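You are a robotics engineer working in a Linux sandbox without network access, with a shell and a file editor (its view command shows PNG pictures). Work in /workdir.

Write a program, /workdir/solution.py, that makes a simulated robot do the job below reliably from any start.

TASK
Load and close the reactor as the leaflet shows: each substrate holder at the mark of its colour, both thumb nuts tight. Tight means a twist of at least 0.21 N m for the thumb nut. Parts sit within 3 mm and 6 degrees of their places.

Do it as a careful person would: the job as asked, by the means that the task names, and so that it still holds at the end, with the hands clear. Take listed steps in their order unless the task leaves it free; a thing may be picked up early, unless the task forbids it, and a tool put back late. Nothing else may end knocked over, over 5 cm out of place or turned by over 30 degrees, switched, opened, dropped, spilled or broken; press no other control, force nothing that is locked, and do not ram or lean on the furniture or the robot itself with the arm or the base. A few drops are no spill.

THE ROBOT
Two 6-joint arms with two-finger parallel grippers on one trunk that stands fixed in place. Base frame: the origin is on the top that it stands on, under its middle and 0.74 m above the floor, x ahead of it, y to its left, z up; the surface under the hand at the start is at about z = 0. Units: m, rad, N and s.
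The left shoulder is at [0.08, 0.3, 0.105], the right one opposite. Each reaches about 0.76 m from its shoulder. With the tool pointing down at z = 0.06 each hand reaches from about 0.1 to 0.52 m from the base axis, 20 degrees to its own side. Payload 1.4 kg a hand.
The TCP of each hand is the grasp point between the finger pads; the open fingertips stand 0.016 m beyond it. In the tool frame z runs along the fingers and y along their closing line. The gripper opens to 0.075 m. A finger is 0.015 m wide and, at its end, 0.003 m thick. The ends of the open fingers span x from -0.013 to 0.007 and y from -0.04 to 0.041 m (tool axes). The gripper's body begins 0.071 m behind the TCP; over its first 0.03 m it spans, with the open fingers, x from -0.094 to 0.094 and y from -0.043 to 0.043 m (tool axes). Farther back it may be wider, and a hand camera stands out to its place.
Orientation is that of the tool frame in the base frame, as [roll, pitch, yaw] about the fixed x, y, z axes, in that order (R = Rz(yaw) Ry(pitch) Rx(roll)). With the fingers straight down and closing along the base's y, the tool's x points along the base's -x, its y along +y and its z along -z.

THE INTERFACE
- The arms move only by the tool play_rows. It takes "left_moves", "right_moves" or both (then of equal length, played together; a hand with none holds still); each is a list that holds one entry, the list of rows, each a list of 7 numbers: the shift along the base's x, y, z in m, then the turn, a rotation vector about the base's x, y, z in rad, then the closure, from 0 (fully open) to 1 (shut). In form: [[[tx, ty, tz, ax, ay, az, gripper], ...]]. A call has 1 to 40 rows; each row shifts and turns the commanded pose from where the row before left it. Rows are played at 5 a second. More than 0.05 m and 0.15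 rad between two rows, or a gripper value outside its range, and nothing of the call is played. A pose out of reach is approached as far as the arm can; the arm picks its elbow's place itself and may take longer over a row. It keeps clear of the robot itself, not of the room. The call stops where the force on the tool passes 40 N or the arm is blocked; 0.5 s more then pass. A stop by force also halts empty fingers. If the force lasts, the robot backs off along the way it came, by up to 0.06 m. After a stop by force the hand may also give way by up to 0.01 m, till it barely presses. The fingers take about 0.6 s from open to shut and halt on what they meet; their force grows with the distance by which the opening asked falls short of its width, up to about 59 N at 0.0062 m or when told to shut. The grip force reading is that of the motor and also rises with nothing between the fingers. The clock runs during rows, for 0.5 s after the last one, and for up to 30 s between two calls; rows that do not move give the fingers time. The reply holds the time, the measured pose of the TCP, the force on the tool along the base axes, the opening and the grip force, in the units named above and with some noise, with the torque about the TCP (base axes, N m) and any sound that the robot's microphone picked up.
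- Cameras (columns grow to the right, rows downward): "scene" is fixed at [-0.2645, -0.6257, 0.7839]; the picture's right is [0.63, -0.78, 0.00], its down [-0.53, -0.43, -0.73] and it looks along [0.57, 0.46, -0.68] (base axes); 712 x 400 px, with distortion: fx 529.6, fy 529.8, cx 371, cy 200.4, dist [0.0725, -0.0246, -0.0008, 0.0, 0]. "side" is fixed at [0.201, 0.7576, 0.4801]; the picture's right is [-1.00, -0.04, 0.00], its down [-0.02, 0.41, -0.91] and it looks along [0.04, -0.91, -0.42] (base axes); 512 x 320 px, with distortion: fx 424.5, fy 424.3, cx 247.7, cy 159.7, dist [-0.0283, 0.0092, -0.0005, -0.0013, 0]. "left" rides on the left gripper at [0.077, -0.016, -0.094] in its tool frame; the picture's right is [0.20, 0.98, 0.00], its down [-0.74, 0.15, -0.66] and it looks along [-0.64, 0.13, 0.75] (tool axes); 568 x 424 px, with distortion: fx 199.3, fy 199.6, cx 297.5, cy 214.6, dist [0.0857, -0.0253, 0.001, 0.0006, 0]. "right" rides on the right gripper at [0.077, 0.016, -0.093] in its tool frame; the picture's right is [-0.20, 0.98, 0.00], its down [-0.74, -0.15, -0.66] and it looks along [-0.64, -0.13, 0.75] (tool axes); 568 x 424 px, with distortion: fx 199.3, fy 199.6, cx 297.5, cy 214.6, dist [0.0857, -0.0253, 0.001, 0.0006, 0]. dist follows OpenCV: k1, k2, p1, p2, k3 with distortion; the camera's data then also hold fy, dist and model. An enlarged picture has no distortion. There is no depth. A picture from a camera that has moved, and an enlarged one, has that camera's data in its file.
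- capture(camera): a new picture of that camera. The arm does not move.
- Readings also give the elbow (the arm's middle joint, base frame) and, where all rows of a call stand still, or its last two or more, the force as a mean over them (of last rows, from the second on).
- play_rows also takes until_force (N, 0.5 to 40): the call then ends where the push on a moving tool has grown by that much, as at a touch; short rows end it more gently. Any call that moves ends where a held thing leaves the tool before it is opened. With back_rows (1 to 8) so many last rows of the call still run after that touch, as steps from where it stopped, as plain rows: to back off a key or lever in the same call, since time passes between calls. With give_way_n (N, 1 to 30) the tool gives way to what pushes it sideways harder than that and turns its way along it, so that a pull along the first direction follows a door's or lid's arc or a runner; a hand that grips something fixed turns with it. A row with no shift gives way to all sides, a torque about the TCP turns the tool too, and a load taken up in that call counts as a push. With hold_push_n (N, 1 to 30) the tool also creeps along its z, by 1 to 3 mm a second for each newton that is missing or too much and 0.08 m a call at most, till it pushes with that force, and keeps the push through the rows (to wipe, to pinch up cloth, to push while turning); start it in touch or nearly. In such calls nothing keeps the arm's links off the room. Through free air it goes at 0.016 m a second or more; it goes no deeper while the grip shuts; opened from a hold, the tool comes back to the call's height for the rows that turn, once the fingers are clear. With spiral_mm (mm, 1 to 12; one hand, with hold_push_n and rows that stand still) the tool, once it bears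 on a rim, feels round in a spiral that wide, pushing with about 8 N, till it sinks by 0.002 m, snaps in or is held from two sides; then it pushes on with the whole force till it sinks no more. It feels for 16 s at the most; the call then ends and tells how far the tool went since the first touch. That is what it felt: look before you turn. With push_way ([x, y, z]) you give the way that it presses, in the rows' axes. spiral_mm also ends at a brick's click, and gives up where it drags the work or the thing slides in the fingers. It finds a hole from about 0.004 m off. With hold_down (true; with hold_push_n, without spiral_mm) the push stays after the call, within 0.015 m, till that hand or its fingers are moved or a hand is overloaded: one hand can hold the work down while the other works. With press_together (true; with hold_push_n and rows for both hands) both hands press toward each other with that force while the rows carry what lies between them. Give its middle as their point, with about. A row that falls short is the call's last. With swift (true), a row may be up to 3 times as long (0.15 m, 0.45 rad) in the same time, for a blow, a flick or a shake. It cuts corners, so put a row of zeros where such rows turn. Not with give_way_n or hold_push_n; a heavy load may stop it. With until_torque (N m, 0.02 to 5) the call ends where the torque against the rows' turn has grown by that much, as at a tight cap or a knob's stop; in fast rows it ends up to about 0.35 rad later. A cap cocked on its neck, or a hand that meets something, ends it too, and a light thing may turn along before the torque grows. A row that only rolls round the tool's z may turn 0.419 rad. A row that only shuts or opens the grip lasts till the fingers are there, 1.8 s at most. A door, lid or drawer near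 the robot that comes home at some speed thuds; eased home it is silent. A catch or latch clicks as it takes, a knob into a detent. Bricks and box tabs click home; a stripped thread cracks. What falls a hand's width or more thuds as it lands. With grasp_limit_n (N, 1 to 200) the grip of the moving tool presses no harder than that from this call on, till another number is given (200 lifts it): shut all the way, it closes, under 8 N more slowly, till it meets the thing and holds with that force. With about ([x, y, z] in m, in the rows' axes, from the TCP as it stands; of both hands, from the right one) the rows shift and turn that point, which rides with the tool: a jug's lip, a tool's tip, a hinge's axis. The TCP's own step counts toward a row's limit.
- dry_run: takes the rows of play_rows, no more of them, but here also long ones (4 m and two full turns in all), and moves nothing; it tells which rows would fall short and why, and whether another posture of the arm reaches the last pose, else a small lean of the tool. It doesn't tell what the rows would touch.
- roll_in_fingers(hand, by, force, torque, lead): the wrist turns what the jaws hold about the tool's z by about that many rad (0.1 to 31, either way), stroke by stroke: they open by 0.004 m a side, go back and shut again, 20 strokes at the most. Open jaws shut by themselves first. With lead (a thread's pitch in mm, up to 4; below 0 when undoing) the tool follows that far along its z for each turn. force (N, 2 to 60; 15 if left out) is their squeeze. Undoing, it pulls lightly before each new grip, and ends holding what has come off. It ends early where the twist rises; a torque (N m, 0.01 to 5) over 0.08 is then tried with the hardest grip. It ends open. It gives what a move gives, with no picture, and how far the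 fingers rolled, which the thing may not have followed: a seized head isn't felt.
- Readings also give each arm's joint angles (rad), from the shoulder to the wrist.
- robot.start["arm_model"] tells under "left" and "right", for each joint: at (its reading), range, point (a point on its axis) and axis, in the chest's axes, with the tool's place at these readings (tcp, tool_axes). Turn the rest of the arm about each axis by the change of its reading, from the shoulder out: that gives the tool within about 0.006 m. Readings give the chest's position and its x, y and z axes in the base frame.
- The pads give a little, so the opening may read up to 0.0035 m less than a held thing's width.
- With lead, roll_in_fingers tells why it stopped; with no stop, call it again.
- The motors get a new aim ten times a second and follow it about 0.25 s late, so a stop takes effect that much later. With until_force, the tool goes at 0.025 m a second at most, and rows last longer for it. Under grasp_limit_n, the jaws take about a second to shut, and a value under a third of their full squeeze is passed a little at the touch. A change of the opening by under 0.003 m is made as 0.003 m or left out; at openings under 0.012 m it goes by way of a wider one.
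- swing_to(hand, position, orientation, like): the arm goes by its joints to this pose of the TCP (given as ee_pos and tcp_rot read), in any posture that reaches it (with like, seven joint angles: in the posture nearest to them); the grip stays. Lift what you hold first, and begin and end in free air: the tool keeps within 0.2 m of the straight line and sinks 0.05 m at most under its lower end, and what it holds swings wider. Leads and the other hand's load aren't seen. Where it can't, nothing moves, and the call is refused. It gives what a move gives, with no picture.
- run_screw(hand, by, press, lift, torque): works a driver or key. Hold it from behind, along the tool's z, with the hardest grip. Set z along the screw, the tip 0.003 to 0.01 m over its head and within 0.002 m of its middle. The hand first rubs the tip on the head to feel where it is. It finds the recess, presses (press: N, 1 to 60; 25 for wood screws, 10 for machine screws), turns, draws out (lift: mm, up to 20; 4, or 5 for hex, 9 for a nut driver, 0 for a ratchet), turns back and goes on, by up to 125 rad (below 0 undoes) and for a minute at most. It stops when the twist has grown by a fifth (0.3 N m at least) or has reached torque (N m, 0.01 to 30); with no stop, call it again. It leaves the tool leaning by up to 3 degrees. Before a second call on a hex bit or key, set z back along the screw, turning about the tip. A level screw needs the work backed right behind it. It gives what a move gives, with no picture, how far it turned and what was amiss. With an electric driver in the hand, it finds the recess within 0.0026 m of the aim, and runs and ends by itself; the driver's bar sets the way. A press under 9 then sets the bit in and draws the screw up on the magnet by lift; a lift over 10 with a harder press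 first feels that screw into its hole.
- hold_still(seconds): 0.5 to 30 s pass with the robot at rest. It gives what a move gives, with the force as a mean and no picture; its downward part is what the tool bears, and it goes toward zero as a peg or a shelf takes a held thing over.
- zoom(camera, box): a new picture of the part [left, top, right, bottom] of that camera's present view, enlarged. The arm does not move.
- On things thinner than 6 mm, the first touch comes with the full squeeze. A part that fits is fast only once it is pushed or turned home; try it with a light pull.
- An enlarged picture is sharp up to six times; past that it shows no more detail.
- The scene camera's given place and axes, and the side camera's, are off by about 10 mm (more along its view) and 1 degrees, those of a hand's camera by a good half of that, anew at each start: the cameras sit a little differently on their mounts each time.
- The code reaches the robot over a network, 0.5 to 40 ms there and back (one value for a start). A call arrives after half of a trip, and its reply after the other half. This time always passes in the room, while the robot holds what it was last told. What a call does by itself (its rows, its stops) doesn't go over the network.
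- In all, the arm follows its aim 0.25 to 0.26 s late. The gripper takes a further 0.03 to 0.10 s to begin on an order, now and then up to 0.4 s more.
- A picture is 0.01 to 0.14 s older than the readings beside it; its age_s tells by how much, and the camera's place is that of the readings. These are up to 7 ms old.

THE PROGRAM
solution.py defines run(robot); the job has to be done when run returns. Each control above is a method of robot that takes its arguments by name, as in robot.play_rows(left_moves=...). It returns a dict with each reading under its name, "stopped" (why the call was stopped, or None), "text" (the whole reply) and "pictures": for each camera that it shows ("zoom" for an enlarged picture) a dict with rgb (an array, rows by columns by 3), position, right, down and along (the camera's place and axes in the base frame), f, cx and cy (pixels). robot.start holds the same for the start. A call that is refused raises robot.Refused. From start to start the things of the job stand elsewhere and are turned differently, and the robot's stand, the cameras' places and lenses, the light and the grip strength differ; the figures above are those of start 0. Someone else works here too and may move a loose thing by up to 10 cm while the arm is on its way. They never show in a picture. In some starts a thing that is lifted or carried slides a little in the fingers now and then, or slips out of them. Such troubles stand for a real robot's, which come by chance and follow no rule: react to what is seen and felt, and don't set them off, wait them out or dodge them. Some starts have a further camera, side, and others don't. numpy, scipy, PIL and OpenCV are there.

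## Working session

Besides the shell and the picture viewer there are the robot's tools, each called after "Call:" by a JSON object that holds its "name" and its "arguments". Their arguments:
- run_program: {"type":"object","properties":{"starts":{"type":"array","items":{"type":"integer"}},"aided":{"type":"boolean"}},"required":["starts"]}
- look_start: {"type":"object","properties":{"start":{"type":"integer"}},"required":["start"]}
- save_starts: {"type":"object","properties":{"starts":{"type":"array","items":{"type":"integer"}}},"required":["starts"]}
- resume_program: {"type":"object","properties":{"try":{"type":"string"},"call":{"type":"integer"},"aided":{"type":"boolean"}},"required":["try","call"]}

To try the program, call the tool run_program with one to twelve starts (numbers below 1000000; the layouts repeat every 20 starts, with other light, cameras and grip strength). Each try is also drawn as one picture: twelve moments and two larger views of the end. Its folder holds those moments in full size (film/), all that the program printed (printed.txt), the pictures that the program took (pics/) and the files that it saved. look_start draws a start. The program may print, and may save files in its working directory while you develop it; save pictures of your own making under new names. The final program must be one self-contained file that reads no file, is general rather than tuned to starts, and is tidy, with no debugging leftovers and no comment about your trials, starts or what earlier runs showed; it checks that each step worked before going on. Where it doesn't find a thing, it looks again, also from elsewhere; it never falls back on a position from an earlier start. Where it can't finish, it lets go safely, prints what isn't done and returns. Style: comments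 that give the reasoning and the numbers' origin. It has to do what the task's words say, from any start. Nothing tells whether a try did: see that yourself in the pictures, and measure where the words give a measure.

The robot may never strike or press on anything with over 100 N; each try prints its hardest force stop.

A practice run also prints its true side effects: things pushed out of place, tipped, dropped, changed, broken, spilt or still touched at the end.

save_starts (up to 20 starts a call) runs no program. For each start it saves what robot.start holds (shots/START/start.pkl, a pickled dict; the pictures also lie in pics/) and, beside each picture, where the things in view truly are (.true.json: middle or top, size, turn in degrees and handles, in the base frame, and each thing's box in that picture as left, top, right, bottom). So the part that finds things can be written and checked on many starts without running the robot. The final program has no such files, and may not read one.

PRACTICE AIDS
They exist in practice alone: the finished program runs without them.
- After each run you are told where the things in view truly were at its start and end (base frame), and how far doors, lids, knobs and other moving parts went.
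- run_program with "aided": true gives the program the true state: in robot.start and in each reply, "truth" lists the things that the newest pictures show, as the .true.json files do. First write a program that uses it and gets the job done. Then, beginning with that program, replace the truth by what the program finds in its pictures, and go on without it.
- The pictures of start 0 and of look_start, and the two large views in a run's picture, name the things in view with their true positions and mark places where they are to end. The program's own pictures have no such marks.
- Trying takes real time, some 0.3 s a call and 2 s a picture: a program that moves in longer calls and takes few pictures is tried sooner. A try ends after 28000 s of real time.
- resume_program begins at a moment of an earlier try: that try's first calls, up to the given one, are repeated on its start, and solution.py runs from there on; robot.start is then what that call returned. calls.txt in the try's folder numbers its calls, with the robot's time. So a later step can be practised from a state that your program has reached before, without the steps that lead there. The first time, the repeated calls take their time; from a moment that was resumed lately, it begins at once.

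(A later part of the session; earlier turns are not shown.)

```bash
cd /workdir; cat src/45_room.py src/50_see.py src/55_recognise.py src/60_survey.py
```

```text
# ---------------------------------------------------------------------------------------------
# Keeping clear
# ---------------------------------------------------------------------------------------------

PARKED = np.array([-0.7, -0.35, 1.65, 1.45, math.pi / 2, 0])  # drawn back, and swung to its own side


class Room:
    """What one arm has to keep clear of: the table, a cloud of points, and the robot itself."""

    def __init__(self, arm, other, cloud):
        self.arm, self.tree = arm, cKDTree(cloud, balanced_tree=False)
        centres, radii = other.balls(PARKED)
        trunk = np.linspace([0, 0, 0], [-0.04, 0, 0.6], 9)  # the post between the arms
        self.other = np.vstack([centres, trunk]), np.append(radii, [0.1] * len(trunk))

    def gap(self, points, radii=0.0, horizon=0.03):
        """Least distance of each set of points (or balls) from things, up to the horizon."""
        distance = self.tree.query(points, distance_upper_bound=horizon + np.max(radii))[0]
        return np.minimum((np.minimum(distance, points[..., 2]) - radii).min(-1), horizon)

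    def arm_gap(self, joints, with_fingers=True):
        """Least gap around the arm in each posture. Without the fingers, it is left to the caller
        to look at these and at what they hold more closely."""
        centres, radii = self.arm.balls(joints)
        checked = list(range(6, 15)) if with_fingers else [6, 7, 8, 9, 10, 11, 14]
        gaps = [self.gap(centres[..., checked, :], radii[checked])]
        if with_fingers and self.arm.held:
            skin = self.arm.held.shape.skin
            load = spread(self.arm.tool_at(joints) @ self.arm.grip, skin[::len(skin) // 60])
            gaps.append(self.gap(load, 4 * MM))
            centres, radii = np.concatenate([centres, load], -2), np.append(radii, [4 * MM] * load.shape[-2])

        def between(first, others, other_radii):
            apart = np.linalg.norm(centres[..., first:, None, :] - others[..., None, :, :], axis=-1)
            return (apart - radii[first:, None] - other_radii).min((-1, -2))

        return np.min(gaps + [between(1, *self.other), between(11, centres[..., :5, :], radii[:5])], axis=0)

    def route(self, goal, margin=0.02):
        """Joint angles to go through on the way to the goal, or None."""
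        start, linkage = self.arm.command, self.arm.linkage
        ends = np.array([start, goal])
        end_gaps, end_balls = self.arm_gap(ends), self.arm.balls(ends)[0]

        def is_clear(waypoints):
            path = np.vstack([np.linspace(a, b, 2 + int(np.abs(b - a).max() / 0.04))
                              for a, b in zip([start] + waypoints, waypoints)])
            # The ends may lie closer to things than the margin; then the gap has to open steadily.
            away = np.linalg.norm(self.arm.balls(path)[0][:, None] - end_balls, axis=-1).max(-1)
            needed = np.minimum((end_gaps - 2 * MM + 0.25 * away).min(1), margin)
            return (linkage.spare(path) > 0).all() and (self.arm_gap(path) >= needed).all()

        def raised(joints, size):  # the shoulder leans back and the forearm comes up
            change = size * CHANCE.uniform([-0.3, -1, -0.8, -0.8, -0.5, -0.5], [0.3, 0.1, 0.3, 0.2, 0.5, 0.5])
            return np.clip(joints + change, linkage.range[:, 0] + 0.02, linkage.range[:, 1] - 0.02)

        if is_clear([goal]):
            return [goal]
        for size in np.linspace(0.1, 1.0, 40):
            for detour in ([raised((start + goal) / 2, size)], [raised(start, size), raised(goal, size)]):
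                if is_clear(detour + [goal]):
                    return detour + [goal]
        return None

    def go_to_first(self, goals):
        """Move to the first of the postures to which there is a way."""
        for goal in goals[:6]:
            waypoints = self.route(goal)
            if waypoints:
                return self.arm.follow(waypoints)
        raise Trouble(f'no clear way for the {self.arm.name} arm')

    def viewpoints(self, points, distances, slants, margin=0.025, count=15000):
        """Clear postures that show the points, and the camera's frame in each. The camera's
        distance and its slant from the vertical lie in the given ranges."""
        def axes_about(z, hint):
            x = unit(np.cross(hint, z))
            return np.stack([x, np.cross(z, x), z], -1)

        bearing, slant = CHANCE.uniform(0, 2 * math.pi, count), CHANCE.uniform(*slants, count)
        outward = np.c_[np.sin(slant) * np.cos(bearing), np.sin(slant) * np.sin(bearing), np.cos(slant)]
        # The fingers fill the middle of the picture's lower half, so the aim lies in the upper one.
        aim = unit(CHANCE.uniform([-0.6, -0.6, 1], [0.6, -0.2, 1], (count, 3)))
        cameras = np.tile(np.eye(4), (count, 1, 1))
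        cameras[:, :3, :3] = (axes_about(-outward, CHANCE.normal(size=(count, 3)))
                              @ axes_about(aim, EY).swapaxes(1, 2))
        cameras[:, :3, 3] = (points.min(0) + points.max(0)) / 2 + outward * CHANCE.uniform(*distances, (count, 1))
        joints = self.arm.joints_for(cameras @ inverse(self.arm.mount))
        # Near a stretched elbow or a folded wrist the arm is slow to come to rest.
        good = (self.arm.linkage.spare(joints) > 0.03) & (joints[:, 2] > 0.9) & (np.sin(joints[:, 4]) > 0.55)
        good[good] = self.arm_gap(joints[good]) >= margin
        local = (points - cameras[:, None, :3, 3]) @ cameras[:, :3, :3]
        across, down = np.moveaxis(local[..., :2] / np.maximum(local[..., 2:], MM), -1, 0)
        shown = good * ((np.abs(across) < 1.2) & (down > -0.92) & (down < 0.1)).mean(1)
        good &= shown >= 0.95 * shown.max()
        return joints[good], cameras[good]


# ---------------------------------------------------------------------------------------------
# Finding things in a picture
# ---------------------------------------------------------------------------------------------

COARSE_TO_FINE = [12 * MM, 12 * MM, 8 * MM, 5 * MM, 3 * MM, 2 * MM, 1 * MM, 0.7 * MM, 0.4 * MM]
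# Hue range (degrees) and least saturation of the paints on the marks and caps.
PAINTS = {'blue': (200, 245, 0.4), 'orange': (5, 32, 0.62), 'green': (105, 160, 0.38)}


def refit(views, body, loose, reach, others, good=0.85, tries=7):
    """Fit the body where it is thought to be and, unless the views bear that out well, also from
    places around. Returns the support of the best pose, in which the body is left."""
    expected, best = body.frame, (-1.0, None)
    reaches = [step for step in COARSE_TO_FINE if step <= reach]
    for offset in np.vstack([np.zeros(3), Shape.ring(0.8 * reach, 0, 0, 6)])[:tries]:
        body.frame = shifted(expected, offset)
        fit(views, [body], {body: loose}, reaches, others)
        shares, lengths = np.array([support(view, body, others) for view in views]).T
        step = step_between(expected, body.frame)
        share = shares @ lengths / max(lengths.sum(), 30) * (step @ loose @ step < 30)
        best = max(best, (share, body.frame), key=lambda found: found[0])
        if best[0] > good:
            break
    share, body.frame = best
    return share


def paint_masks(rgb):
    hue, saturation, value = cv2.split(cv2.cvtColor(cv2.blur(rgb, (3, 3)).astype(np.float32), cv2.COLOR_RGB2HSV))
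    return {colour: (hue > low) & (hue < high) & (saturation > least) & (value > 45)
            for colour, (low, high, least) in PAINTS.items()}


def block_guesses(view):
    """Poses of the block that would put two of its marks on painted spots in the view."""
    spots = []
    for colour, mask in paint_masks(view.rgb).items():
        _, _, stats, middles = cv2.connectedComponentsWithStats(mask.astype(np.uint8))
        for area, pixel in zip(stats[1:, cv2.CC_STAT_AREA], middles[1:]):
            place = view.on_level(pixel, BLOCK_TOP)
            if 80 < area / (view.pixels_per_metre(place) * MM) ** 2 < 1500:  # a mark has 310 mm2 on top
                spots.append((colour, place))
    guesses = []
    for (first, a), (second, b), (third, c) in itertools.permutations(spots, 3):
        length, crooked = norm(c - a) / (BORES[2] - BORES[0]), norm((a + c) / 2 - b)
        if len({first, second, third}) == 3 and 0.7 < length < 1.4 and crooked < 10 * MM:
            turn = rot(UP * heading(c - a))
            middle = view.at + ((a + b + c) / 3 - view.at) / length
            guesses.append(pose(turn, middle - turn @ [0, MARK_Y, BLOCK_TOP]))
    return guesses


def find_block(view, expected=(), others=()):
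    """The block as the view shows it, with the covariance of its pose; or None."""
    best, best_share = None, 0.6
    for frame in list(expected) + block_guesses(view):
        block = Body(BLOCK, frame)
        block.covariance = fit([view], [block], {block: leeway(0.02, 0.1)}, COARSE_TO_FINE,
                               [view.hand, *others])[block]
        share, length = support(view, block, [view.hand, *others])
        if share > best_share and length > 500:
            best, best_share = block, share
    dbg('block share', best_share)  #DBG
    return best


def mark_colours(view, block):
    """For each bore, the share of its mark that shows each of the paints (3 x 3)."""
    patch = np.array(list(itertools.product((-9, -3, 3, 9), (-2, 2), (0,)))) * MM + [0, MARK_Y, BLOCK_TOP]
    pixels = np.array([view.project(apply(block.frame, patch + x * EX)) for x in BORES])
    masks = paint_masks(view.rgb)
    return np.stack([view.sample(pixels, masks[colour].astype(np.float32)).mean(1) for colour in COLOURS], 1)


# ---------------------------------------------------------------------------------------------
# Recognising loose parts
# ---------------------------------------------------------------------------------------------

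# Logarithms of red and of blue over green, less those of the table. Shadows and a camera's
# colour cast both drop out of these.
TINTS = (('table', 0, 0), ('board', 0.33, -0.11), ('grey', 0.13, 0.07), ('grey', 0.09, 0.2),
         ('yellow', 0.33, -0.7), ('yellow', 0.14, -0.3), ('blue', -0.13, 0.5), ('green', -0.34, -0.25),
         ('orange', 0.67, -0.29))
KINDS_BY_TINT = {**{colour: [HOLDER] for colour in COLOURS}, 'yellow': [NUT], 
                 'grey': [LID, LINER, SPRING, BAR, NUT]}  # glare can bleach the brass
CAP = 22 * MM  # from a holder's middle to that of its coloured cap


def chroma(rgb):
    levels = np.log(cv2.blur(rgb, (3, 3)).astype(np.float32) + 4)
    return levels[..., [0, 2]] - levels[..., 1:2]


def table_chroma(rgb):
    """The colour of the pale green table as this camera renders it."""
    colours, table = chroma(rgb), np.array([-0.14, -0.08])
    for reach in (0.11, 0.08, 0.05, 0.05):
        table = np.median(colours[np.linalg.norm(colours - table, axis=-1) < reach], axis=0)
    return table


def sort_pixels(view):
    """Give the view, for each tint, a mask of the pixels whose colour is nearest to it. The outline
    of the bare table and boards then counts as an edge: a shaded wall differs from them in tint only."""
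    colours = (chroma(view.rgb) - view.table)[:, :, None]
    nearest = np.linalg.norm(colours - [tint[1:] for tint in TINTS], axis=-1).argmin(-1)
    nearest[(view.rgb[..., 0] > 235) & (colours[..., 0, 0] > 0.35)] = -1  # orange, its red cut off by glare
    green = view.rgb[..., 1]
    nearest[(nearest == 0) & (green < 0.4 * np.median(np.append(green[nearest == 0], 0)))] = 2  # black steel mirrors the table
    names, free = np.array([tint[0] for tint in TINTS]), ~silhouette(view, [view.hand], 2 * MM)
    view.masks = {name: (names == name)[nearest] & free for name in names}
    view.bare = cv2.medianBlur((view.masks['table'] | view.masks['board']).astype(np.uint8), 5)
    view.light = np.dstack([view.light, cv2.GaussianBlur(view.bare * np.float32(60 ** 2), (0, 0), 1.0)])
    return view


def silhouette(view, bodies, grow=0.0):
    mask = np.zeros(view.rgb.shape[:2], np.uint8)
    for body in bodies:
        for solid in body.shape.solids:
            corners = apply(body.frame, solid.corners)
            if ((corners - view.at) @ view.frame[:3, 2]).min() > MM:
                hull = cv2.convexHull(view.project(corners).round().astype(np.int32))
                cv2.fillConvexPoly(mask, hull, 1)
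                cv2.polylines(mask, [hull], True, 1, 1 + int(2 * grow * view.pixels_per_metre(corners.mean(0))))
    return mask > 0


def depth_in(mask):
    """Each pixel's distance from the mask's outline."""
    return cv2.distanceTransform(mask.astype(np.uint8), cv2.DIST_L2, cv2.DIST_MASK_PRECISE)


def spots_in(view, known):
    """The widest places of the tinted patches that the known bodies do not account for. For each:
    its tint, the kinds of part that are about as wide, its middle, and the ridge it lies on."""
    free = ~silhouette(view, known, 2 * MM)
    scale = view.focal / view.at[2] * max(-view.frame[2, 2], 0.4)  # pixels per metre, roughly
    for tint, kinds in KINDS_BY_TINT.items():
        mask = view.masks[tint] & free
        _, labels, stats, _ = cv2.connectedComponentsWithStats((~mask).astype(np.uint8), connectivity=4)
        depths = depth_in(mask | (stats[:, cv2.CC_STAT_AREA] < (0.028 * scale) ** 2)[labels])  # holes filled
        peaks = np.argwhere((depths == cv2.dilate(depths, np.ones((5, 5)))) & (depths > 3.5 * MM * scale))
        untaken = np.ones_like(mask, np.uint8)
        for peak in sorted(map(tuple, peaks.tolist()), key=lambda peak: -depths[peak]):
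            if untaken[peak]:
                cv2.circle(untaken, peak[::-1], int(min(1.4 * depths[peak], 1000)), 0, -1)
                labels = cv2.connectedComponents((depths > 0.75 * depths[peak]).astype(np.uint8))[1]
                ridge = np.argwhere(labels == labels[peak])[:, ::-1]
                near = np.linalg.norm(ridge - peak[::-1], axis=1) < 1.5 * depths[peak]
                middle = view.on_level(ridge[near].mean(0), RISER_TOP + BAR.half)
                width = 2 * depths[peak] / view.pixels_per_metre(middle)
                fitting = [kind for kind in kinds if 0.4 < width / kind.width < 1.45]
                if fitting:
                    yield tint, fitting, middle, view.on_level(ridge, middle[2])


def resting_frames(kind, eye, point, level, tip):
    """Poses of a part on the level, tipped by the angle in all directions, that put its middle
    (a holder's cap) on the line of sight through the point."""
    for bearing in np.linspace(0, 2 * math.pi, 1 + round(15 * math.sin(tip)), endpoint=False):
        turn = rot(UP * bearing) @ rot(EY * tip)
        offset = turn[:, 2] * CAP * (kind is HOLDER)
        height = level - (kind.shape.corners @ turn[2]).min() + offset[2]
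        yield pose(turn, eye + (point - eye) * (eye[2] - height) / (eye - point)[2] - offset)


def bar_frames(ridge):
    """The bar laid along the ridge from either end, since the other may be out of view."""
    middle = ridge.mean(0)
    along = np.linalg.svd(ridge - middle, full_matrices=False)[2][0]
    places = (ridge - middle) @ along
    return [pose(rot(UP * heading(along)), middle + offset * along)
            for offset in (places.min() + 0.1, places.max() - 0.1) if np.ptp(places) > 0.06]


def stands_out(view, part, tint):
    """Whether the part is set off from what is around it, as no drawing in the leaflet is."""
    rim = silhouette(view, [part], 5 * MM) & ~silhouette(view, [part], 2 * MM)
    return sum(mask[rim].mean() for name, mask in view.masks.items() if name not in (tint, 'grey')) > 0.35


def likeliest(view, guesses, tilt, others, best=None):
    """Of the parts guessed, the one that best explains the view's edges once it is fitted."""
    loose = leeway([8 * MM, 8 * MM, 4 * MM], [tilt, tilt, 0.4])
    corners = np.vstack([part.corners[::7] for part in guesses])
    others = [view.hand] + [body for body in others if body.hides(view.at, corners, 0.01).any()]
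    for part in guesses:
        height = part.at[2]
        fit([view], [part], {part: loose}, np.array([5, 3, 2, 1]) * part.kind.width / 36, others)
        if support(view, part, others, 1.2 * MM)[0] > 0.55:
            fit([view], [part], {part: loose}, COARSE_TO_FINE[5:], others)
            part.support, length = support(view, part, others)
            # More edges borne out count for more, or a liner would do as well without its mouth.
            part.evidence = (part.support - 0.6 - tilt / 8) * length
            shown = view.contains(part.corners) & ~view.hand.hides(view.at, part.corners, 0)
            if part.support > 0.68 and shown.mean() > 0.8 and abs(part.at[2] - height) < 0.012:
                best = max(best or part, part, key=lambda part: part.evidence)
    return best


def recognise(view, kinds, point, level, others):
    """The part of one of the kinds that the view shows near the point, however it lies; or None."""
    def guesses(points, tips):
        return [Part(kind, frame) for kind, point, tip in itertools.product(kinds, points, tips)
                if tip % 90 == 0 or kind.half < kind.width / 2  # only a flat part can lean on an edge
                for frame in resting_frames(kind, view.at, point, level, tip * DEG)]

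    best = likeliest(view, guesses(np.vstack([point, point + Shape.ring(6 * MM, 0, 0, 5)]), (0, 180)), 0.01, others)
    for points, enough in (([point], 0.95), (point + Shape.ring(4 * MM, 0, 0, 3), 0.8)):
        if not best or best.support < enough:
            best = likeliest(view, guesses(points, (90, 28, 152)), 0.2, others, best)
    if best:
        best = likeliest(view, [Part(best.kind, best.frame @ FLIP)], 0.05, others, best)
    return best


# ---------------------------------------------------------------------------------------------
# The workplace: what is known of it, and how it is surveyed
# ---------------------------------------------------------------------------------------------

# The part of the table that the arms reach, in cells of 1 cm.
CELL = 0.01
GRID = np.stack(np.meshgrid(np.arange(0, 0.8, CELL), np.arange(-0.85, 0.85, CELL), [0.0], indexing='ij'),
                -1)[:, :, 0]
CLUTTER = 0.13  # the hands start over the things, at about this height
STEEPEST = 2.8  # the slope of the standing leaflet


def disc(middle, radius):
    return middle + np.vstack([Shape.ring(r * radius, 0, 0, 12) for r in (0.5, 1)])


class Workplace:
    def __init__(self, robot):
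        self.robot = robot
        self.arms = [Arm(robot, 'left'), Arm(robot, 'right')]
        self.block, self.colours = None, None
        self.boards, self.parts = [], []
        # Heights of what is not known by its shape. Until the table has been seen, anything may
        # stand under the hands and, rising steeply as the leaflet does, behind them.
        self.heaps = np.clip(STEEPEST * (GRID[..., 0] - 0.44), CLUTTER, 0.28)

    def other(self, arm):
        return self.arms[1 - self.arms.index(arm)]

    def arm_near(self, point):
        return self.arms[0 if point[1] > 0 else 1]

    def bodies(self, without=()):
        held = [arm.held for arm in self.arms]
        return [body for body in [self.block] + self.boards + self.parts
                if body and body not in held and body not in without]

    def room(self, arm, without=()):
        heaps = (GRID + self.heaps[..., None] * UP)[self.heaps > 0]
        skins = [apply(body.frame, body.shape.skin) for body in self.bodies(without)]
        return Room(arm, self.other(arm), np.vstack([heaps] + skins))

    def park(self, arm):
        """Draw the arm back and up, and swing it to its own side."""
        if np.abs(arm.command - PARKED).max() > 0.05:
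            self.room(arm).go_to_first([PARKED])

    def fit_fingers(self, arm, views):
        """Find how the camera sits on the hand, from the fingers in its pictures."""
        hand = Body(arm.hand().shape, np.eye(4))
        for view in views:
            view.frame = arm.nominal_mount
        fit(views, [hand], {hand: leeway(0.01, 0.01)}, COARSE_TO_FINE + [0.5 * MM])
        dbg('fingers', [support(view, hand) for view in views], step_between(np.eye(4), hand.frame) * 1e3)  #DBG
        arm.mount = inverse(hand.frame) @ arm.nominal_mount

    def solve_errors(self, sightings):
        """The arms' errors and the block's place that best explain the sightings: tuples of an
        arm, its joints, the block in its camera's frame, and that pose's covariance.
        Returns each sighting's misfit in standard deviations."""
        prior = np.concatenate([Arm.ERROR_SPREAD, Arm.ERROR_SPREAD, [1, 1, 10]]) ** -2.0
        unmodelled = np.linalg.inv(leeway(0.7 * MM, 0.004))
        for tolerance in (100, 100, 30, 10, 5, 5):
            matrix = np.diag(prior)
            vector = -prior * np.concatenate([arm.errors for arm in self.arms] + [np.zeros(3)])
            misfits = []
            for arm, joints, seen, covariance in sightings:
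                camera = arm.tool_at(joints) @ arm.mount
                rates = arm.error_rates(joints)
                rates[:3] += np.cross(rates[3:].T, camera[:3, :3] @ seen[:3, 3]).T
                rows = np.zeros((6, 39))
                first = 18 * self.arms.index(arm)
                rows[:, first:first + 18] = rates
                rows[[0, 1, 5], [36, 37, 38]] = -1  # the block stands flat on the table
                miss = step_between(camera @ seen, self.block.frame)
                weight = np.linalg.inv(covariance + unmodelled)
                misfits.append(math.sqrt(miss @ weight @ miss))
                weight /= 1 + (misfits[-1] / tolerance) ** 2
                matrix += rows.T @ weight @ rows
                vector += rows.T @ weight @ miss
            step = np.linalg.solve(matrix, vector)
            for arm, change in zip(self.arms, step[:36].reshape(2, 18)):
                arm.errors = arm.errors + change
            self.block.frame = moved(self.block.frame, np.array([*step[36:38], 0, 0, 0, step[38]]))
        return np.array(misfits)

    def seek_block(self, arm):
        """Look over the table, from its middle outward, until the block shows."""
        for y in (0.0, -0.2, 0.2, -0.1, 0.1, -0.35, 0.35, 0.0, -0.2):
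            room, area = self.room(arm), disc(np.array([0.32, y, BLOCK_TOP]), 0.14)
            postures, _ = room.viewpoints(area, (0.28, 0.42), (15 * DEG, 55 * DEG))
            if len(postures):
                room.go_to_first(postures[np.abs(postures - arm.command).sum(1).argsort()])
                block = find_block(arm.look(area, 0.06))
                if block:
                    self.block = Body(BLOCK, pose(rot(UP * heading(block.frame[:3, 0])), block.at * [1, 1, 0]))
                    return
        raise Trouble('the reactor block is nowhere to be seen')

    def calibrate(self, views_each=11):
        """Learn the arms' errors by looking at the block in postures as unlike as possible."""
        sightings, paint = [], np.zeros((3, 3))
        self.block = None
        for arm in reversed(self.arms):
            self.park(self.other(arm))
            if not self.block:
                self.seek_block(arm)
            visited, finger_views, count = [arm.command], [], 0
            while count < views_each:
                if len(visited) > 2 * views_each:
                    raise Trouble(f'the {arm.name} camera does not make out the block')
                room = self.room(arm)
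                postures, _ = room.viewpoints(self.block.corners, (0.2, 0.42), (5 * DEG, 58 * DEG))
                novelty = np.linalg.norm((postures[:, None] - visited) * [2, 2, 2, 1, 1, 0.6], axis=2).min(1)
                room.go_to_first(postures[(0.15 * np.abs(postures - arm.command).max(1) - novelty).argsort()])
                visited.append(arm.command)
                if len(finger_views) < 4:
                    finger_views.append(arm.look(apply(arm.tool, [(0, 0.06, 0.016), (0, -0.06, 0.016),
                                                                  (-0.04, 0, -0.03)]), 0.02))
                    self.fit_fingers(arm, finger_views)
                view = arm.look(self.block.corners, 0.04 if count < 3 else 0.012)
                block = find_block(view, [self.block.frame])
                if block:
                    count += 1
                    dbg(arm.name, 'sighting off', step_between(self.block.frame, block.frame) * 1e3)  #DBG
                    paint += mark_colours(view, block)
                    sightings.append((arm, arm.joints, inverse(view.frame) @ block.frame, block.covariance))
                    misfits = self.solve_errors(sightings)
        dbg('misfits', misfits, 'paint', paint, [arm.errors * 1e3 for arm in self.arms], self.block.at)  #DBG
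        if np.median(misfits) > 6:
            raise Trouble('the sightings of the block disagree')
        order = max(itertools.permutations(range(3)), key=lambda order: paint[range(3), order].sum())
        self.colours = [COLOURS[i] for i in order]

    def face(self, arm, points, distances, slants, cost, screens=()):
        """Bring the arm's camera to where it sees the points past the screening bodies. Its
        direction from them is chosen by a cost, and a little by chance, so that no two looks are alike."""
        self.park(self.other(arm))
        room = self.room(arm)
        postures, cameras = room.viewpoints(points, distances, slants)
        eyes = cameras[:, :3, 3]
        costs = cost(unit(eyes - points.mean(0))) + 0.05 * np.abs(postures - arm.command).sum(1)
        order = costs.argsort()[:60]
        hidden = [sum(body.hides(eye, points, 5 * MM).mean() for body in screens) for eye in eyes[order]]
        room.go_to_first(postures[order[(costs[order] + hidden).argsort()]])
```

```bash
cd /workdir; cat src/65_stock.py src/68_plan.py
```

```text
# ---------------------------------------------------------------------------------------------
# Taking stock of the parts
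# ---------------------------------------------------------------------------------------------

# Middles of overlapping views that cover the table as far as the arms reach, in an order that
# keeps the ways short.
STATIONS = np.array([(x, y, 0.02) for x, y in (
    (0.26, 0.1), (0.43, 0.1), (0.43, 0.3), (0.26, 0.3), (0.26, 0.5), (0.42, 0.5),
    (0.42, -0.5), (0.26, -0.5), (0.26, -0.3), (0.42, -0.3), (0.43, -0.1), (0.26, -0.1))])
RISER = Shape(5).box(6, 31, 8, 20)


class Store(Workplace):
    def loose_parts(self, kind=None):
        return [part for part in self.parts if part.place is None and kind in (None, part.kind)]

    def levels(self, points):
        """The height of the table, board or block under each point."""
        levels = np.zeros(len(points))
        for body in self.boards + [self.block]:
            local = apply(inverse(body.frame), points)
            for solid in body.shape.solids:
                local[:, 2] = solid.middle[2]
                levels = np.maximum(levels, (solid.distance(local) < 0) * solid.corners[:, 2].max())
        return levels

    @staticmethod
    def level_at(view, point):
        """The height of the ground around the point, judged by how much of it is wood."""
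        pixels = view.project(disc(point, 0.05))[None]
        wood = view.sample(pixels, view.masks['board'].astype(np.uint8)).sum()
        return BOARD_TOP * min(wood / max(view.sample(pixels, view.bare).sum(), 1), 1)

    @staticmethod
    def rest(part, eye, levels):
        """A picture tells distance least well: slide the part along the line of sight onto the
        nearest of the levels, unless it clearly lies on something higher."""
        drop = min(part.corners[:, 2].min() - np.array(levels), key=abs)
        if drop < 7 * MM:
            part.frame = shifted(part.frame, (part.at - eye) * drop / (eye - part.at)[2])
        dbg('  drop', drop * 1e3)  #DBG

    def find_boards(self, views):
        fine = cv2.resize(GRID, None, fx=5, fy=5) + BOARD_TOP * UP
        wood = np.zeros(fine.shape[:2], np.uint8)
        for view in views:
            mask = cv2.morphologyEx(view.masks['board'].astype(np.uint8), cv2.MORPH_OPEN, np.ones((7, 7)))
            wood |= view.sample(view.project(fine), mask) & view.contains(fine)
        self.boards = []
        for outline in cv2.findContours(wood, cv2.RETR_EXTERNAL, cv2.CHAIN_APPROX_SIMPLE)[0]:
            places = fine[outline[:, 0, 1], outline[:, 0, 0], :2] / MM
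            middle, (length, width), degrees = cv2.minAreaRect(places.astype(np.float32))
            if min(length, width) > 100:
                self.boards.append(Body(Shape(5).box(length / 2, width / 2, 0, BOARD_TOP / MM),
                                        pose(rot(UP * degrees * DEG), np.append(middle, 0) * MM)))
        for bar in self.loose_parts(BAR):
            under = pose(rot(UP * heading(bar.frame[:3, 0])), bar.at * [1, 1, 0])
            self.boards += [Body(RISER, under @ pose(at=side * 0.06 * EX)) for side in (-1, 1)]

    def carve_heaps(self, views):
        """Nothing stands as high as a line of sight that reaches the bare table or a board."""
        ceiling = self.heaps.copy()
        for view in views:
            bare = cv2.erode(view.bare, np.ones((9, 9)))
            for height in np.arange(0, 0.16, CELL):
                points = GRID + height * UP
                clear = view.contains(points) & (view.sample(view.project(points), bare) > 0)
                ceiling[clear] = np.minimum(ceiling[clear], height)
        for body in self.bodies():  # these are kept clear of by their shapes
            cells = ((apply(body.frame, body.shape.skin) - GRID[0, 0])[:, :2] / CELL).round().astype(int)
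            ceiling[tuple(np.clip(cells, 0, np.array(ceiling.shape) - 1).T)] = 0
        ceiling = cv2.morphologyEx(ceiling, cv2.MORPH_OPEN, np.ones((3, 3)))
        self.heaps = np.minimum(ceiling, STEEPEST * CELL * depth_in(ceiling > 0))
        feet = GRID[..., 0] < 0.145  # here are only the flat plates that the arms stand on
        self.heaps[feet] = np.minimum(self.heaps[feet], 0.02)

    def forget_gone(self, view):
        """Forget the loose parts in whose places the view shows bare ground. Returns them."""
        gone = [part for part in self.loose_parts() if view.contains(part.corners).all()
                and view.bare[silhouette(view, [part])].mean() > 0.65]
        self.parts = [part for part in self.parts if part not in gone]
        dbg('gone', [(part.name, part.at) for part in gone]) if gone else None  #DBG
        return gone

    def take_stock(self, station, slant=0.0):
        """Look down on the station and bring the list of parts up to date. Returns the view."""
        arm, area = self.arm_near(station), disc(station, 0.15)
        self.face(arm, area, (0.26, 0.36), (0, slant + 25 * DEG), lambda sights: abs(np.arccos(sights[:, 2]) - slant))
        view = sort_pixels(arm.look(area, 0.01))
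        keep('overview', station)  #DBG
        self.forget_gone(view)
        for tint, kinds, middle, ridge in spots_in(view, self.bodies(self.boards)):
            beyond = view.on_level(view.project(middle[None]), 0)
            if middle[0] < 0.11 or any(part.hides(view.at, beyond, 3 * MM)[0] for part in self.parts):
                continue
            bars = [Part(BAR, frame) for frame in bar_frames(ridge) if BAR in kinds]
            part, level = None, self.level_at(view, middle)
            if bars:
                close = sort_pixels(arm.look(np.vstack([bar.corners for bar in bars]), 0.015))
                part = likeliest(close, bars, 0.01, self.bodies(self.boards))
                keep('spot', (tint, [BAR.name], middle, ridge))  #DBG
            kinds = [kind for kind in kinds if kind is not BAR]
            if kinds and not part:
                close = sort_pixels(arm.look(middle[None], 0.065))
                part = recognise(close, kinds, middle, level, self.bodies(self.boards))
                keep('spot', (tint, [kind.name for kind in kinds], middle, level))  #DBG
            if part and stands_out(close, part, tint):
                part.colour = tint if part.kind is HOLDER else None
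                dbg('found', part.name, part.at * 1e3, part.axis, part.support)  #DBG
                self.parts.append(part)
                self.rest(part, view.at, [RISER_TOP if part.kind is BAR else level])
        return view

    def survey(self):
        views = [self.take_stock(station) for station in STATIONS]
        self.find_boards(views)
        self.carve_heaps(views)

    def lacking(self):
        return [kind for kind, places in LEAFLET if sum(part.kind is kind for part in self.parts) < len(places)]

    def search(self, near):
        """Look for the lacking parts, outward from a place; then once more, aslant."""
        near = np.clip(near, STATIONS.min(0) - [0.04, 0.08, 0], STATIONS.max(0) + [0.04, 0.08, 0])
        stations = [near] + sorted(STATIONS, key=lambda station: norm(station - near))
        for slant, station in itertools.product((0, 30 * DEG), stations):
            if self.lacking():
                self.carve_heaps([self.take_stock(station + CHANCE.uniform(-0.03, 0.03, 3) * [1, 1, 0], slant)])

    def inspect(self, part):
        """Make sure how the part lies. That shows best from close by, at 45 degrees to its axis."""
        arm, others = self.arm_near(part.at), self.bodies(self.boards + [part])

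        def askew(sights):
            return np.abs(np.arccos(np.abs(sights @ part.axis)) - 45 * DEG)

        for _ in range(3):
            self.face(arm, part.corners, (0.15, 0.32), (10 * DEG, 55 * DEG), askew, others)
            view = sort_pixels(arm.look(part.corners, 0.025))
            point = part.at + CAP * part.axis * (part.kind is HOLDER)
            keep('inspect', (part.kind.name, part.frame, self.levels([point])[0]))  #DBG
            seen = None if part.kind is BAR else recognise(view, [part.kind], point, self.levels([point])[0], others)
            seen = likeliest(view, [Part(part.kind, shifted(part.frame, UP * rise * MM)) for rise in (0, -5, 5, -10, 10)],
                             0.1, others, seen)
            if seen:
                part.frame = seen.frame
                self.rest(part, view.at, self.levels(apply(part.frame, part.shape.skin)))
                dbg('inspected', part.name, part.at * 1e3, part.axis, seen.support)  #DBG
                if askew(unit(view.at - part.at)) < 25 * DEG:
                    return
        if not seen:
            self.parts.remove(part)
            raise Trouble(f'the {part.name} is not where it was')


# ---------------------------------------------------------------------------------------------
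# Planning how to hold a part
# ---------------------------------------------------------------------------------------------

ROOM_TO_PICK = 16 * MM  # by how much the fingers stand wider than the part
ROOM_TO_LET_GO = 7 * MM
LEANS = np.arange(-115, 116, 5) * DEG
REGRIP = 4.0  # the cost of setting a part down and taking it anew


def grasp(kind, lean):
    """The tool's pose in a part's frame, leant about the fingers' closing line. The part's axis
    runs through the middle of the pads' stretch that touches it. That stretch lies at the part's
    end, for between a holder's ends there is glass."""
    tool = pose(rot(EY * (math.pi + lean))) @ pose(at=(-0.5 * MM, 0, max(kind.bite / 2, 5 * MM) - FINGERTIP))
    _, back, front, _, _ = FINGER[-1]
    lowest = apply(tool, [(back * MM, 0, FINGERTIP), (front * MM, 0, FINGERTIP)])[:, 2].min()
    return shifted(tool, UP * (kind.half - kind.bite - lowest))


def around(frame, kind):
    """The frames that a part could as well have."""
    return np.vstack([frame @ end @ turns_about(2, np.zeros(3), kind.turns) for end in kind.ends])


def awkwardness(room, tools, opening, stroke=0.015, thinning=1):
    """The cost of each tool pose: infinite where the hand does not fit, or cannot rise by stroke."""
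    arm, costs = room.arm, np.full(tools.shape[:-2], math.inf)
    downward = tools[..., 2, 2] < -0.3
    tools = tools[downward]
    joints, raised = arm.joints_for(tools), arm.joints_for(pose(at=UP * stroke) @ tools)
    spare = np.minimum(arm.linkage.spare(joints), arm.linkage.spare(raised))
    wide, gap = np.zeros((2, len(tools)))
    good = (spare > 0.06) & (np.abs(joints[:, 5]) < arm.linkage.range[5, 1] - 0.27)  # room for a twist
    wide[good] = room.arm_gap(joints[good], with_fingers=False)
    good = wide > 4 * MM
    skin = hand_shape(opening).skin[::thinning]
    margins = np.clip(-0.1 * skin[:, 2], 0, 5 * MM)  # only the fingertips are guided by sight
    good[good] = room.gap(spread(tools[good], skin), margins, horizon=2 * MM) > 0.8 * MM
    # Raised a little, the fingertips are clear of what the part stands on, and the gap that is
    # left is the one to its neighbours.
    gap[good] = room.gap(spread(tools[good], skin) + 10 * MM * UP, horizon=12 * MM)
    cost = (5 * MM / np.maximum(gap, MM)) ** 3 + (6 * MM / np.maximum(wide, MM)) ** 2 + (0.06 / spare) ** 2
    cost += (np.maximum(1.15 - raised[:, 2], 0) / 0.15) ** 2  # a stretched arm is clumsy and feels forces poorly
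    cost += 2 * (1 + tools[:, 2, 2]) + 8 * tools[:, 2, 1] ** 2  # best from above, closing level
    costs[downward] = np.where(gap > 2.5 * MM, cost, math.inf)
    return costs


def seating_costs(room, kind, seat, holds):
    """The tool poses with which each hold could put the part home, and their costs."""
    tools = around(shifted(seat, 4 * MM * UP), kind) @ holds[..., None, :, :]
    costs = awkwardness(room, tools, kind.width + ROOM_TO_LET_GO, kind.entry - kind.seat + 2 * MM)
    return tools, costs + (np.arccos(np.clip(-tools[..., 2, 2], -1, 1)) / (16 * DEG)) ** 2


def settling_angle(kind, frame):
    """How far from the frame a part may be tilted when it is let go: under half of what topples it."""
    topples = math.atan2(kind.width / 2, kind.half)
    return 0.45 * (topples if abs(frame[2, 2]) > 0.5 else math.pi / 2 - topples) * (kind is not BAR) + 0.01


class Planner(Store):
    def seat(self, kind, x):
        """A part's frame when it is home, x along the block."""
        return self.block.frame @ pose(at=(x, 0, kind.seat + kind.half))

    def free_places(self, part, count=9):
        """Level places with room around them, well apart; those on the way to the block first."""
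        points = GRID[(np.abs(GRID[..., 0] - 0.33) < 0.16) & (np.abs(GRID[..., 1]) < 0.5)]
        cloud, size = self.room(self.arms[0], [part]).tree.data, norm(part.shape.corners.max(0))
        room = cKDTree(cloud[cloud[:, 2] > BOARD_TOP + MM, :2]).query(points[:, :2])[0] - size
        levels = np.array([self.levels(points + offset) for offset in disc(np.zeros(3), size + 5 * MM)])
        detour = sum(np.linalg.norm(points - body.at, axis=1) for body in (part, self.block))
        merit = np.where((np.ptp(levels, axis=0) == 0) & (room > 0.01), 1 + np.minimum(room, 0.06) - 0.1 * detour, 0)
        places = []
        while merit.any() and len(places) < count:
            places.append(points[merit.argmax()] + levels[0, merit.argmax()] * UP)
            merit[np.linalg.norm(points - places[-1], axis=1) < 0.08] = 0
        return places

    def stopovers(self, part):
        """For each way to set the part down at a free place, the frames that it could as well have."""
        kind, ways = part.kind, []
        for place in self.free_places(part):
            headings = [rot(UP * angle) for angle in np.arange(0, 360, 30) * DEG]
            if kind is BAR:
                ways += [around(pose(turn, place + kind.half * UP), kind) for turn in headings[:6]]
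            else:
                ways.append(around(pose(at=place + kind.half * UP), kind)[::len(kind.turns) // 12])
                ways += [pose(turn @ rot(EY * math.pi / 2), place + kind.width / 2 * UP)
                         @ turns_about(2, np.zeros(3), np.array([0, math.pi])) for turn in headings]
        return ways

    def plan(self, part, x):
        """The next move toward having the part home at x: the arm, its tool pose on the part, and
        where to set the part down, or None if it can go straight in. A part that lies on its side
        or its head, or that the fitting arm cannot reach, needs one to three such stopovers."""
        kind, rooms = part.kind, [self.room(arm, [part]) for arm in self.arms]
        holds = np.array([[end @ grasp(kind, lean) for lean in LEANS] for end in (np.eye(4), FLIP)])
        opening = kind.width + ROOM_TO_PICK
        # Costs are tabled by arm, by the end that is held, and by lean.
        tools = around(part.frame, kind) @ holds[:, :, None]
        picks = np.array([awkwardness(room, tools, opening) for room in rooms])
        home = np.array([seating_costs(room, kind, self.seat(kind, x), holds)[1].min(-1) for room in rooms])
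        onward, ways = home[None], [None]
        if (picks.min(-1) + home).min() > picks.min() + home.min() + REGRIP:
            ways += self.stopovers(part)
            takes = np.array([[awkwardness(room, frames @ holds[:, :, None], opening, thinning=3).min(-1)
                               for room in rooms] for frames in ways[1:]]).reshape(-1, *home.shape)
            # Setting a part down tilted needs the tool pose of a neighbouring lean.
            tilts = np.abs(LEANS - LEANS[:, None]) / np.reshape(
                [settling_angle(kind, frames[0]) for frames in ways[1:]], (-1, 1, 1, 1, 1))
            puts = (takes[..., None, :] + np.where(tilts > 1, math.inf, 2 * tilts ** 2)).min(-1)
            for _ in range(3):
                later = (takes + onward.min(0)).min((1, 2, 3), keepdims=True)
                onward = np.vstack([home[None], puts + REGRIP + later])
        totals = picks + onward.min(0)[..., None]
        side, end, lean, turn = np.unravel_index(totals.argmin(), totals.shape)
        if totals.min() == math.inf:
            raise Trouble(f'there is no way to take the {part.name} to its place')
        way = ways[onward[:, side, end, lean].argmin()]
        dbg('plan', part.name, self.arms[side].name, 'cost', totals.min(), 'end', end, 'lean', LEANS[lean] / DEG, None if way is None else (way[0][:3, 3], way[0][:3, 2]))  #DBG
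        self.last_plan = totals.min(), end, LEANS[lean] / DEG  #DBG
        return self.arms[side], tools[end, lean, turn], None if way is None else way[0]

    def landing(self, arm, frame):
        """The best tool pose for setting the held part down at the frame, as it is held now."""
        kind, most = arm.held.kind, settling_angle(arm.held.kind, frame)
        tilts = np.linspace(-1.3, 1.3, 11) * most  # the part may have pivoted since the plan was made
        frames = around(frame, kind) @ np.array([pose(rot(arm.grip[1, :3] * tilt)) for tilt in tilts])[:, None]
        lowest = spread(frames, kind.shape.corners)[..., 2].min(-1)
        frames[..., 2, 3] += self.levels([frame[:3, 3]])[0] - lowest
        tools = frames @ inverse(arm.grip)
        costs = awkwardness(self.room(arm), pose(at=2 * MM * UP) @ tools, kind.width + ROOM_TO_PICK)
        costs += 2 * (tilts[:, None] / most) ** 2
        if costs.min() == math.inf:
            raise Trouble(f'the {arm.held.name} cannot be set down as it is held')
        return tools.reshape(-1, 4, 4)[costs.argmin()]
```

```bash
cd /workdir; cat src/70_handle.py src/75_nuts.py; cat dev/x_s.py dev/x_load.py
```

```text
# ---------------------------------------------------------------------------------------------
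# Picking up and putting down
# ---------------------------------------------------------------------------------------------

class Handler(Planner):
    def over(self, room, tool, least):
        """Joint angles above the pose, high enough to travel from."""
        for height in np.arange(least, 0.2, 0.01):
            joints = room.arm.within_reach(shifted(tool, UP * height))
            if room.arm_gap(joints) > 0.012:
                break
        return joints

    def rise(self, arm, least=0.03):
        arm.glide(arm.tool_at(self.over(self.room(arm), arm.tool, least)), 8 * MM)

    def approach(self, arm, tool, opening):
        """Bring the empty hand over the pose."""
        self.park(self.other(arm))
        room = self.room(arm)
        arm.closure = 1 - opening / FULL_OPENING
        room.go_to_first([self.over(room, tool, 0.04)])

    def pick(self, arm, part, tool):
        kind = part.kind
        self.approach(arm, tool, kind.width + ROOM_TO_PICK)
        view, before = arm.look(part.corners, 0.02), part.frame
        others = [view.hand] + self.bodies([part])
        refit([view], part, leeway([8 * MM, 8 * MM, 1 * MM], 0.004), 5 * MM, others, good=1)
        dbg('pick', part.name, support(view, part, others), step_between(before, part.frame) * 1e3)  #DBG
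        if support(view, part, others)[0] < 0.45:
            raise Trouble('moved')
        tool = part.frame @ inverse(before) @ tool
        arm.settle(shifted(tool, UP * (kind.bite + 5 * MM)), 2.5 * MM)
        view, before = arm.look(part.corners, 0.02), part.frame
        others = [view.hand] + self.bodies([part])
        refit([view], part, leeway(2 * MM, 0.004), 3 * MM, others, good=1)
        dbg('pick', part.name, support(view, part, others), step_between(before, part.frame) * 1e3)  #DBG
        tool = shifted(tool, part.at - before[:3, 3])
        arm.settle(tool, 1.5 * MM)
        arm.set_fingers(0)
        arm.held, arm.grip = part, inverse(arm.tool) @ part.frame
        dbg('gripped', arm.opening, arm.grip[:3, 3] * 1e3, arm.grip[:3, 2] * 1e3)  #DBG
        arm.grip[1, 3] = 0
        self.rise(arm)

    def take_bearings(self, arm, points):
        """Correct the hand's pose by where the block shows. Returns a close view of the points."""
        block = Body(BLOCK, self.block.frame)
        wide, close = arm.look(block.corners, 0.01), arm.look(points, 0.012)
        others = [close.hand] + self.bodies([self.block])
        if arm.held:
            others.append(Body(arm.held.shape, arm.tool @ arm.grip))
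        share = refit([wide, close], block, leeway(4 * MM, 0.015), 5 * MM, others, good=0.8)
        dbg('bearings', share, step_between(self.block.frame, block.frame) * 1e3)  #DBG
        if share < 0.5:
            raise Trouble('the block is not where it was')
        correction = self.block.frame @ inverse(block.frame)
        arm.drift = correction @ arm.drift
        for thing in (close, close.hand):
            thing.frame = correction @ thing.frame
        close.correction = correction  #DBG
        return close

    def see_grip(self, arm, view, anew):
        """Find how the part sits in the fingers: it can pivot about their closing line, and slide."""
        part, tool = arm.held, view.hand.frame
        expected, others = tool @ arm.grip, [view.hand] + self.bodies()
        pads = tool @ pose(at=(0, 0, FINGERTIP - part.kind.bite / 2))
        loose = leeway([3 * MM, 0.5 * MM, 2 * MM], [0.01, 0.1, 0.02], tool[:3, :3])
        # One picture tells distance poorly, so once that is known it is left alone if possible.
        line = np.append(unit(expected[:3, 3] - view.at), [0, 0, 0])
        searches = [(loose + np.outer(line, line) / (0.2 * MM) ** 2, (-1, 0, 1), [(0, 0)]),
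                    (loose, (-7, -5, -3, -2, -1, 0, 1, 2, 3, 5, 7), [(0, 0), (0, 2), (0, 4), (0, 7), (-2, 0), (2, 0), (-4, 0), (4, 0)])]
        best = (-1.0, None)
        for weight, pivots, slides in searches[anew:]:
            for pivot, (aside, out) in itertools.product(pivots, slides):
                part.frame = pads @ pose(rot(EY * 0.035 * pivot), (aside * MM, 0, out * MM)) @ inverse(pads) @ expected
                fit([view], [part], {part: weight}, COARSE_TO_FINE[-3:], others)
                step = step_between(expected, part.frame)
                # Rims lie close together and are easily mixed up: in doubt the part has not moved.
                score = support(view, part, others, 0.3 * MM)[0] - min(norm(step[3:]) + 10 * norm(step[:3]), 0.1)
                best = max(best, (score, part.frame), key=lambda found: found[0])
            if best[0] > 0.65:
                break
        part.frame = best[1]
        arm.grip = inverse(tool) @ part.frame
        dbg('grip', best[0], arm.grip[:3, 3] * 1e3, (arm.grip[:2, 2] * 1e3).round())  #DBG

    def sight(self, arm, anew=False):
        """See where the hand is over the block, and how the part sits in the fingers."""
        part = arm.held
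        part.frame = arm.tool @ arm.grip
        view = self.take_bearings(arm, np.vstack([part.corners, part.corners - 0.02 * UP]))
        self.see_grip(arm, view, anew)
        keep('sight', (part.kind.name, inverse(view.correction) @ part.frame, inverse(view.correction) @ self.block.frame))  #DBG

    def bring(self, arm, x):
        """Bring the held part to just over its place."""
        kind, room = arm.held.kind, self.room(arm)
        depth = kind.entry - kind.seat
        _, tool = best_hold(room, around(shifted(self.seat(kind, x), 6 * MM * UP), kind) @ inverse(arm.grip),
                            kind.width + ROOM_TO_LET_GO, depth - 4 * MM)
        if tool is None:
            raise Trouble(f'the {arm.held.name} cannot be put in as it is held')
        room.go_to_first([self.over(room, tool, depth + 0.02)])
        arm.glide(shifted(tool, UP * (depth + 8 * MM)))
        self.sight(arm, anew=True)

    def misalignment(self, arm, x):
        """The middle of the held part's underside, and the step that would take it to where it
        begins to enter."""
        part, block = arm.held, self.block
        part.frame = arm.tool @ arm.grip
        foot = part.at - part.kind.half * part.axis
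        if part.kind is BAR:
            turn = min((step_between(part.frame, frame)[3:] for frame in around(block.frame, BAR)), key=norm)
        else:
            turn = rotvec(turn_onto(part.axis, block.axis))
        miss = np.append(apply(block.frame, (x, 0, part.kind.entry)) - foot, turn)
        dbg(' miss', miss * 1e3, [(t['centre'], t['tilt']) for t in self.robot.last.get('truth') or [] if 'centre' in t and norm(t['centre'] - part.at) < 0.012])  #DBG
        return foot, miss

    def line_up(self, arm, x, aim):
        """Hover about 5 mm up, so that a dip would land the part at aim from its place."""
        for _ in range(10):
            foot, miss = self.misalignment(arm, x)
            height, way = -miss[2], arm.dip_way(foot)
            landing = miss + aim - height * way
            off = norm(landing[:2]) + abs(landing[5]) * STUDS[1]
            if not 2 * MM < height < 9 * MM or off > 4 * MM or norm(landing[3:5]) > 0.03:
                arm.shift(foot, miss + aim - 5 * MM * way)
                self.sight(arm)
            elif off > 0.6 * MM:
                dbg('NUDGE', landing * 1e3)  #DBG
                arm.nudge(foot, landing, arm.held.kind is BAR)
            else:
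                break

    def press_home(self, arm, x):
        """Lower the part; wherever it sticks, twist it to and fro and push a little harder.
        Tells whether it went home."""
        kind, push, before, step = arm.held.kind, 0, 0.0, 7 * MM
        limit = 25 if kind in (LINER, LID) else 5
        for _ in range(20):
            self.sight(arm)
            foot, miss = self.misalignment(arm, x)
            depth, left = miss[2], kind.entry - kind.seat - miss[2]
            stuck = depth - before < 0.6 * step
            if left < 3 * MM and push >= min(limit, 10) and depth - before < 1.5 * MM:
                break
            if stuck and depth < 3 * MM and (norm(miss[:2]) > 1.8 * MM or push >= min(limit, 10)):
                return False
            if depth - before < 1 * MM and push >= limit:
                break
            push = min(push + 5 * (stuck or left < 3 * MM and push < 10), limit)
            dbg('PUSH', push)  #DBG
            before, step = depth, np.clip(left, 2 * MM, 8 * MM if push else 14 * MM)
            miss[:3] = np.append(miss[:2] * (depth < 5 * MM or not push), -step if depth > 3 * MM else -4 * MM)
            if push and kind is not BAR:
                arm.wiggle(foot, miss, push)
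            else:
                arm.shift(foot, miss, push=push, in_touch=True)
        arm.steer([arm.joints], in_touch=True)
        self.sight(arm)
        self.misalignment(arm, x)
        return depth > 3 * MM

    def insert(self, arm, x):
        """Line the held part up and dip it in. If it lands on the rim, lift it and try again."""
        self.bring(arm, x)
        aim = np.zeros(6)
        for attempt in range(6):
            self.line_up(arm, x, aim)
            foot, miss = self.misalignment(arm, x)
            above = arm.tool
            dbg('DIP', attempt)  #DBG
            arm.dip(foot, 7 * MM - miss[2])
            if self.press_home(arm, x):
                return self.let_go(arm)
            arm.glide(above, in_touch=True)
            self.sight(arm)
            aim[:2] = 0.6 * MM * math.sqrt(attempt) * rot(UP * 2.4 * attempt)[0, :2]
        raise Trouble(f'the {arm.held.name} does not go in')

    def let_go(self, arm):
        part = arm.held
        part.frame = arm.tool @ arm.grip
        arm.set_fingers(part.kind.width + ROOM_TO_LET_GO)
        arm.held = None
        self.rise(arm)


# ---------------------------------------------------------------------------------------------
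# Screwing the nuts down
# ---------------------------------------------------------------------------------------------

PITCH = 1.25 * MM / (2 * math.pi)  # M8, per radian
NUT_OPENING = 46 * MM
# The task asks for 0.21 N m; the joints' friction adds up to 0.15 N m to the reading.
TIGHT = 0.48
# The pads slip on the knurl at about 0.018 N m for each newton, so this grip cannot overdo it.
NUT_SQUEEZE = 38


class Fitter(Handler):
    def plan_strokes(self, nut):
        """The arm with the longest clockwise stroke on the nut, its tool pose at the start of that
        stroke (from the nut's middle), and the stroke's angle."""
        best, notch = (0.0, None), 5 * DEG
        for arm in self.arms:
            room = self.room(arm, [nut])
            for lean in np.arange(-45, 46, 5) * DEG:
                holds = turns_about(2, np.zeros(3), -np.arange(0, 4 * math.pi, notch)) @ grasp(NUT, lean)
                tools = pose(at=nut.at) @ holds
                joints = arm.joints_for(tools)
                good = (arm.linkage.spare(joints) > 0.07) & (joints[:, 2] > 0.95)
                good[good] = room.arm_gap(joints[good], with_fingers=False) > 8 * MM
                good[good] = room.gap(spread(tools[good], hand_shape(NUT_OPENING).skin)) > 4 * MM
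                first = 0
                for last in range(len(good)):
                    first = first if good[last] else last + 1
                    stroke = (last - first) * notch
                    score = stroke * math.cos(1.5 * lean)
                    best = max(best, (score, arm, holds[min(first, last)], stroke), key=lambda way: way[0])
        if best[0] < 20 * DEG:
            raise Trouble('no arm can turn the thumb nut')
        dbg('ARC', best[1].name, best[3] / DEG, angle_between(best[2][:3, 2], -UP) / DEG)  #DBG
        return best[1:]

    def screw(self, nut, lowest):
        """Turn the nut till it is tight or its underside is at the lowest height. Tells which."""
        arm, hold, stroke = self.plan_strokes(nut)

        def turn(start, end, gripping):
            angles = np.linspace(start, end, math.ceil(abs(end - start) / 0.125) + 1)[1:]
            tools = turns_about(2, nut.at, -angles) @ pose(at=nut.at) @ hold
            tools[:, 2, 3] -= gripping * PITCH * (angles - start)
            # A light push helps the thread to catch.
            arm.steer(arm.joints_for(tools), gripping, 3 * (gripping and to_go(NUT.seat) > 7 * math.pi))
            nut.frame = moved(nut.frame, -gripping * (end - start) * np.append(PITCH * UP, UP))

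        def to_go(height):
            return (nut.at[2] - NUT.half - height) / PITCH

        self.approach(arm, pose(at=nut.at) @ hold, NUT_OPENING)
        self.take_bearings(arm, nut.corners)
        arm.settle(pose(at=nut.at) @ hold, 1.5 * MM)
        angle, twist, squeeze = 0.0, 0.0, NUT_SQUEEZE
        while twist < TIGHT and to_go(lowest) > 0:
            if angle:
                turn(angle, 0, False)
            angle = 0.0
            arm.set_fingers(0, squeeze)
            while twist < TIGHT and to_go(lowest) > 0 and angle < stroke:
                # The twist can only be read at rest, so the last half turn is made in small steps.
                step = min(max(to_go(NUT.seat) - math.pi, 3 * DEG if twist > 0.2 else 8 * DEG), stroke - angle)
                turn(angle, angle + step, True)
                angle, twist, before = angle + step, arm.torque[2], twist
                dbg('TQ', round(twist * 100), arm.force.round(), round(arm.opening * 1e4), round(angle / DEG), round(nut.at[2] * 1e3, 2))  #DBG
                if before > 0.3 and twist < before - 0.08:  # the pads have slipped
                    squeeze += 8
                    arm.set_fingers(0, squeeze)
            arm.set_fingers(NUT_OPENING)
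        self.rise(arm)
        return twist >= TIGHT

    def tighten(self, nuts):
        """Take turns on the nuts, so that the bar stays level, until both are found tight."""
        tight = 0
        for visit in range(10):
            tight = tight + 1 if self.screw(nuts[visit % 2], NUT.seat - visit * 0.4 * MM) else 0
            if tight == 3:
                return
        raise Trouble('the thumb nuts do not get tight')


NAMES={'white liner':LINER,'liner lid':LID,'clamp bar':BAR,'disc spring pack':SPRING,'thumb nut':NUT}
def run(robot):
    import traceback
    robot=Log(robot)
    try:
        w=Store(robot)
        for a in w.arms: a.follow([np.array([-0.25, -0.35, 1.65, 1.45, math.pi / 2, 0])])
        w.calibrate();keep('calib',([a.errors for a in w.arms],[a.mount for a in w.arms],w.block.frame,w.colours))
        w.survey();keep('stock',[(p.kind.name,p.frame,p.colour,p.support) for p in w.parts]);snapshot(w)
        for p in list(w.parts):
            try: w.inspect(p)
            except Trouble as e: dbg('TROUBLE',e)
        keep('stock',[(p.kind.name,p.frame,p.colour,p.support) for p in w.parts]);snapshot(w)
    except Exception as e:
        dbg(traceback.format_exc());print('EXC',repr(e)[:200])
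def load_state(w,S):
    K={k.name:k for k,_ in LEAFLET}
    w.block=Body(BLOCK,S['block']);w.colours=S['colours'];w.heaps=S['heaps']
    w.boards=[Body(RISER if c[2]>0.015 else Shape(5).box(c[0]*1e3,c[1]*1e3,0,8),f) for c,f in S['boards']]
    w.parts=[Part(K[k],f,c) for k,f,c,_ in S['parts']]
    for p,x in zip(w.parts,S['parts']): p.place=x[3]
    for a,d in zip(w.arms,S['arms']):
        a.__dict__.update(d);a.held=None if d['held'] is None else w.parts[d['held']]
```

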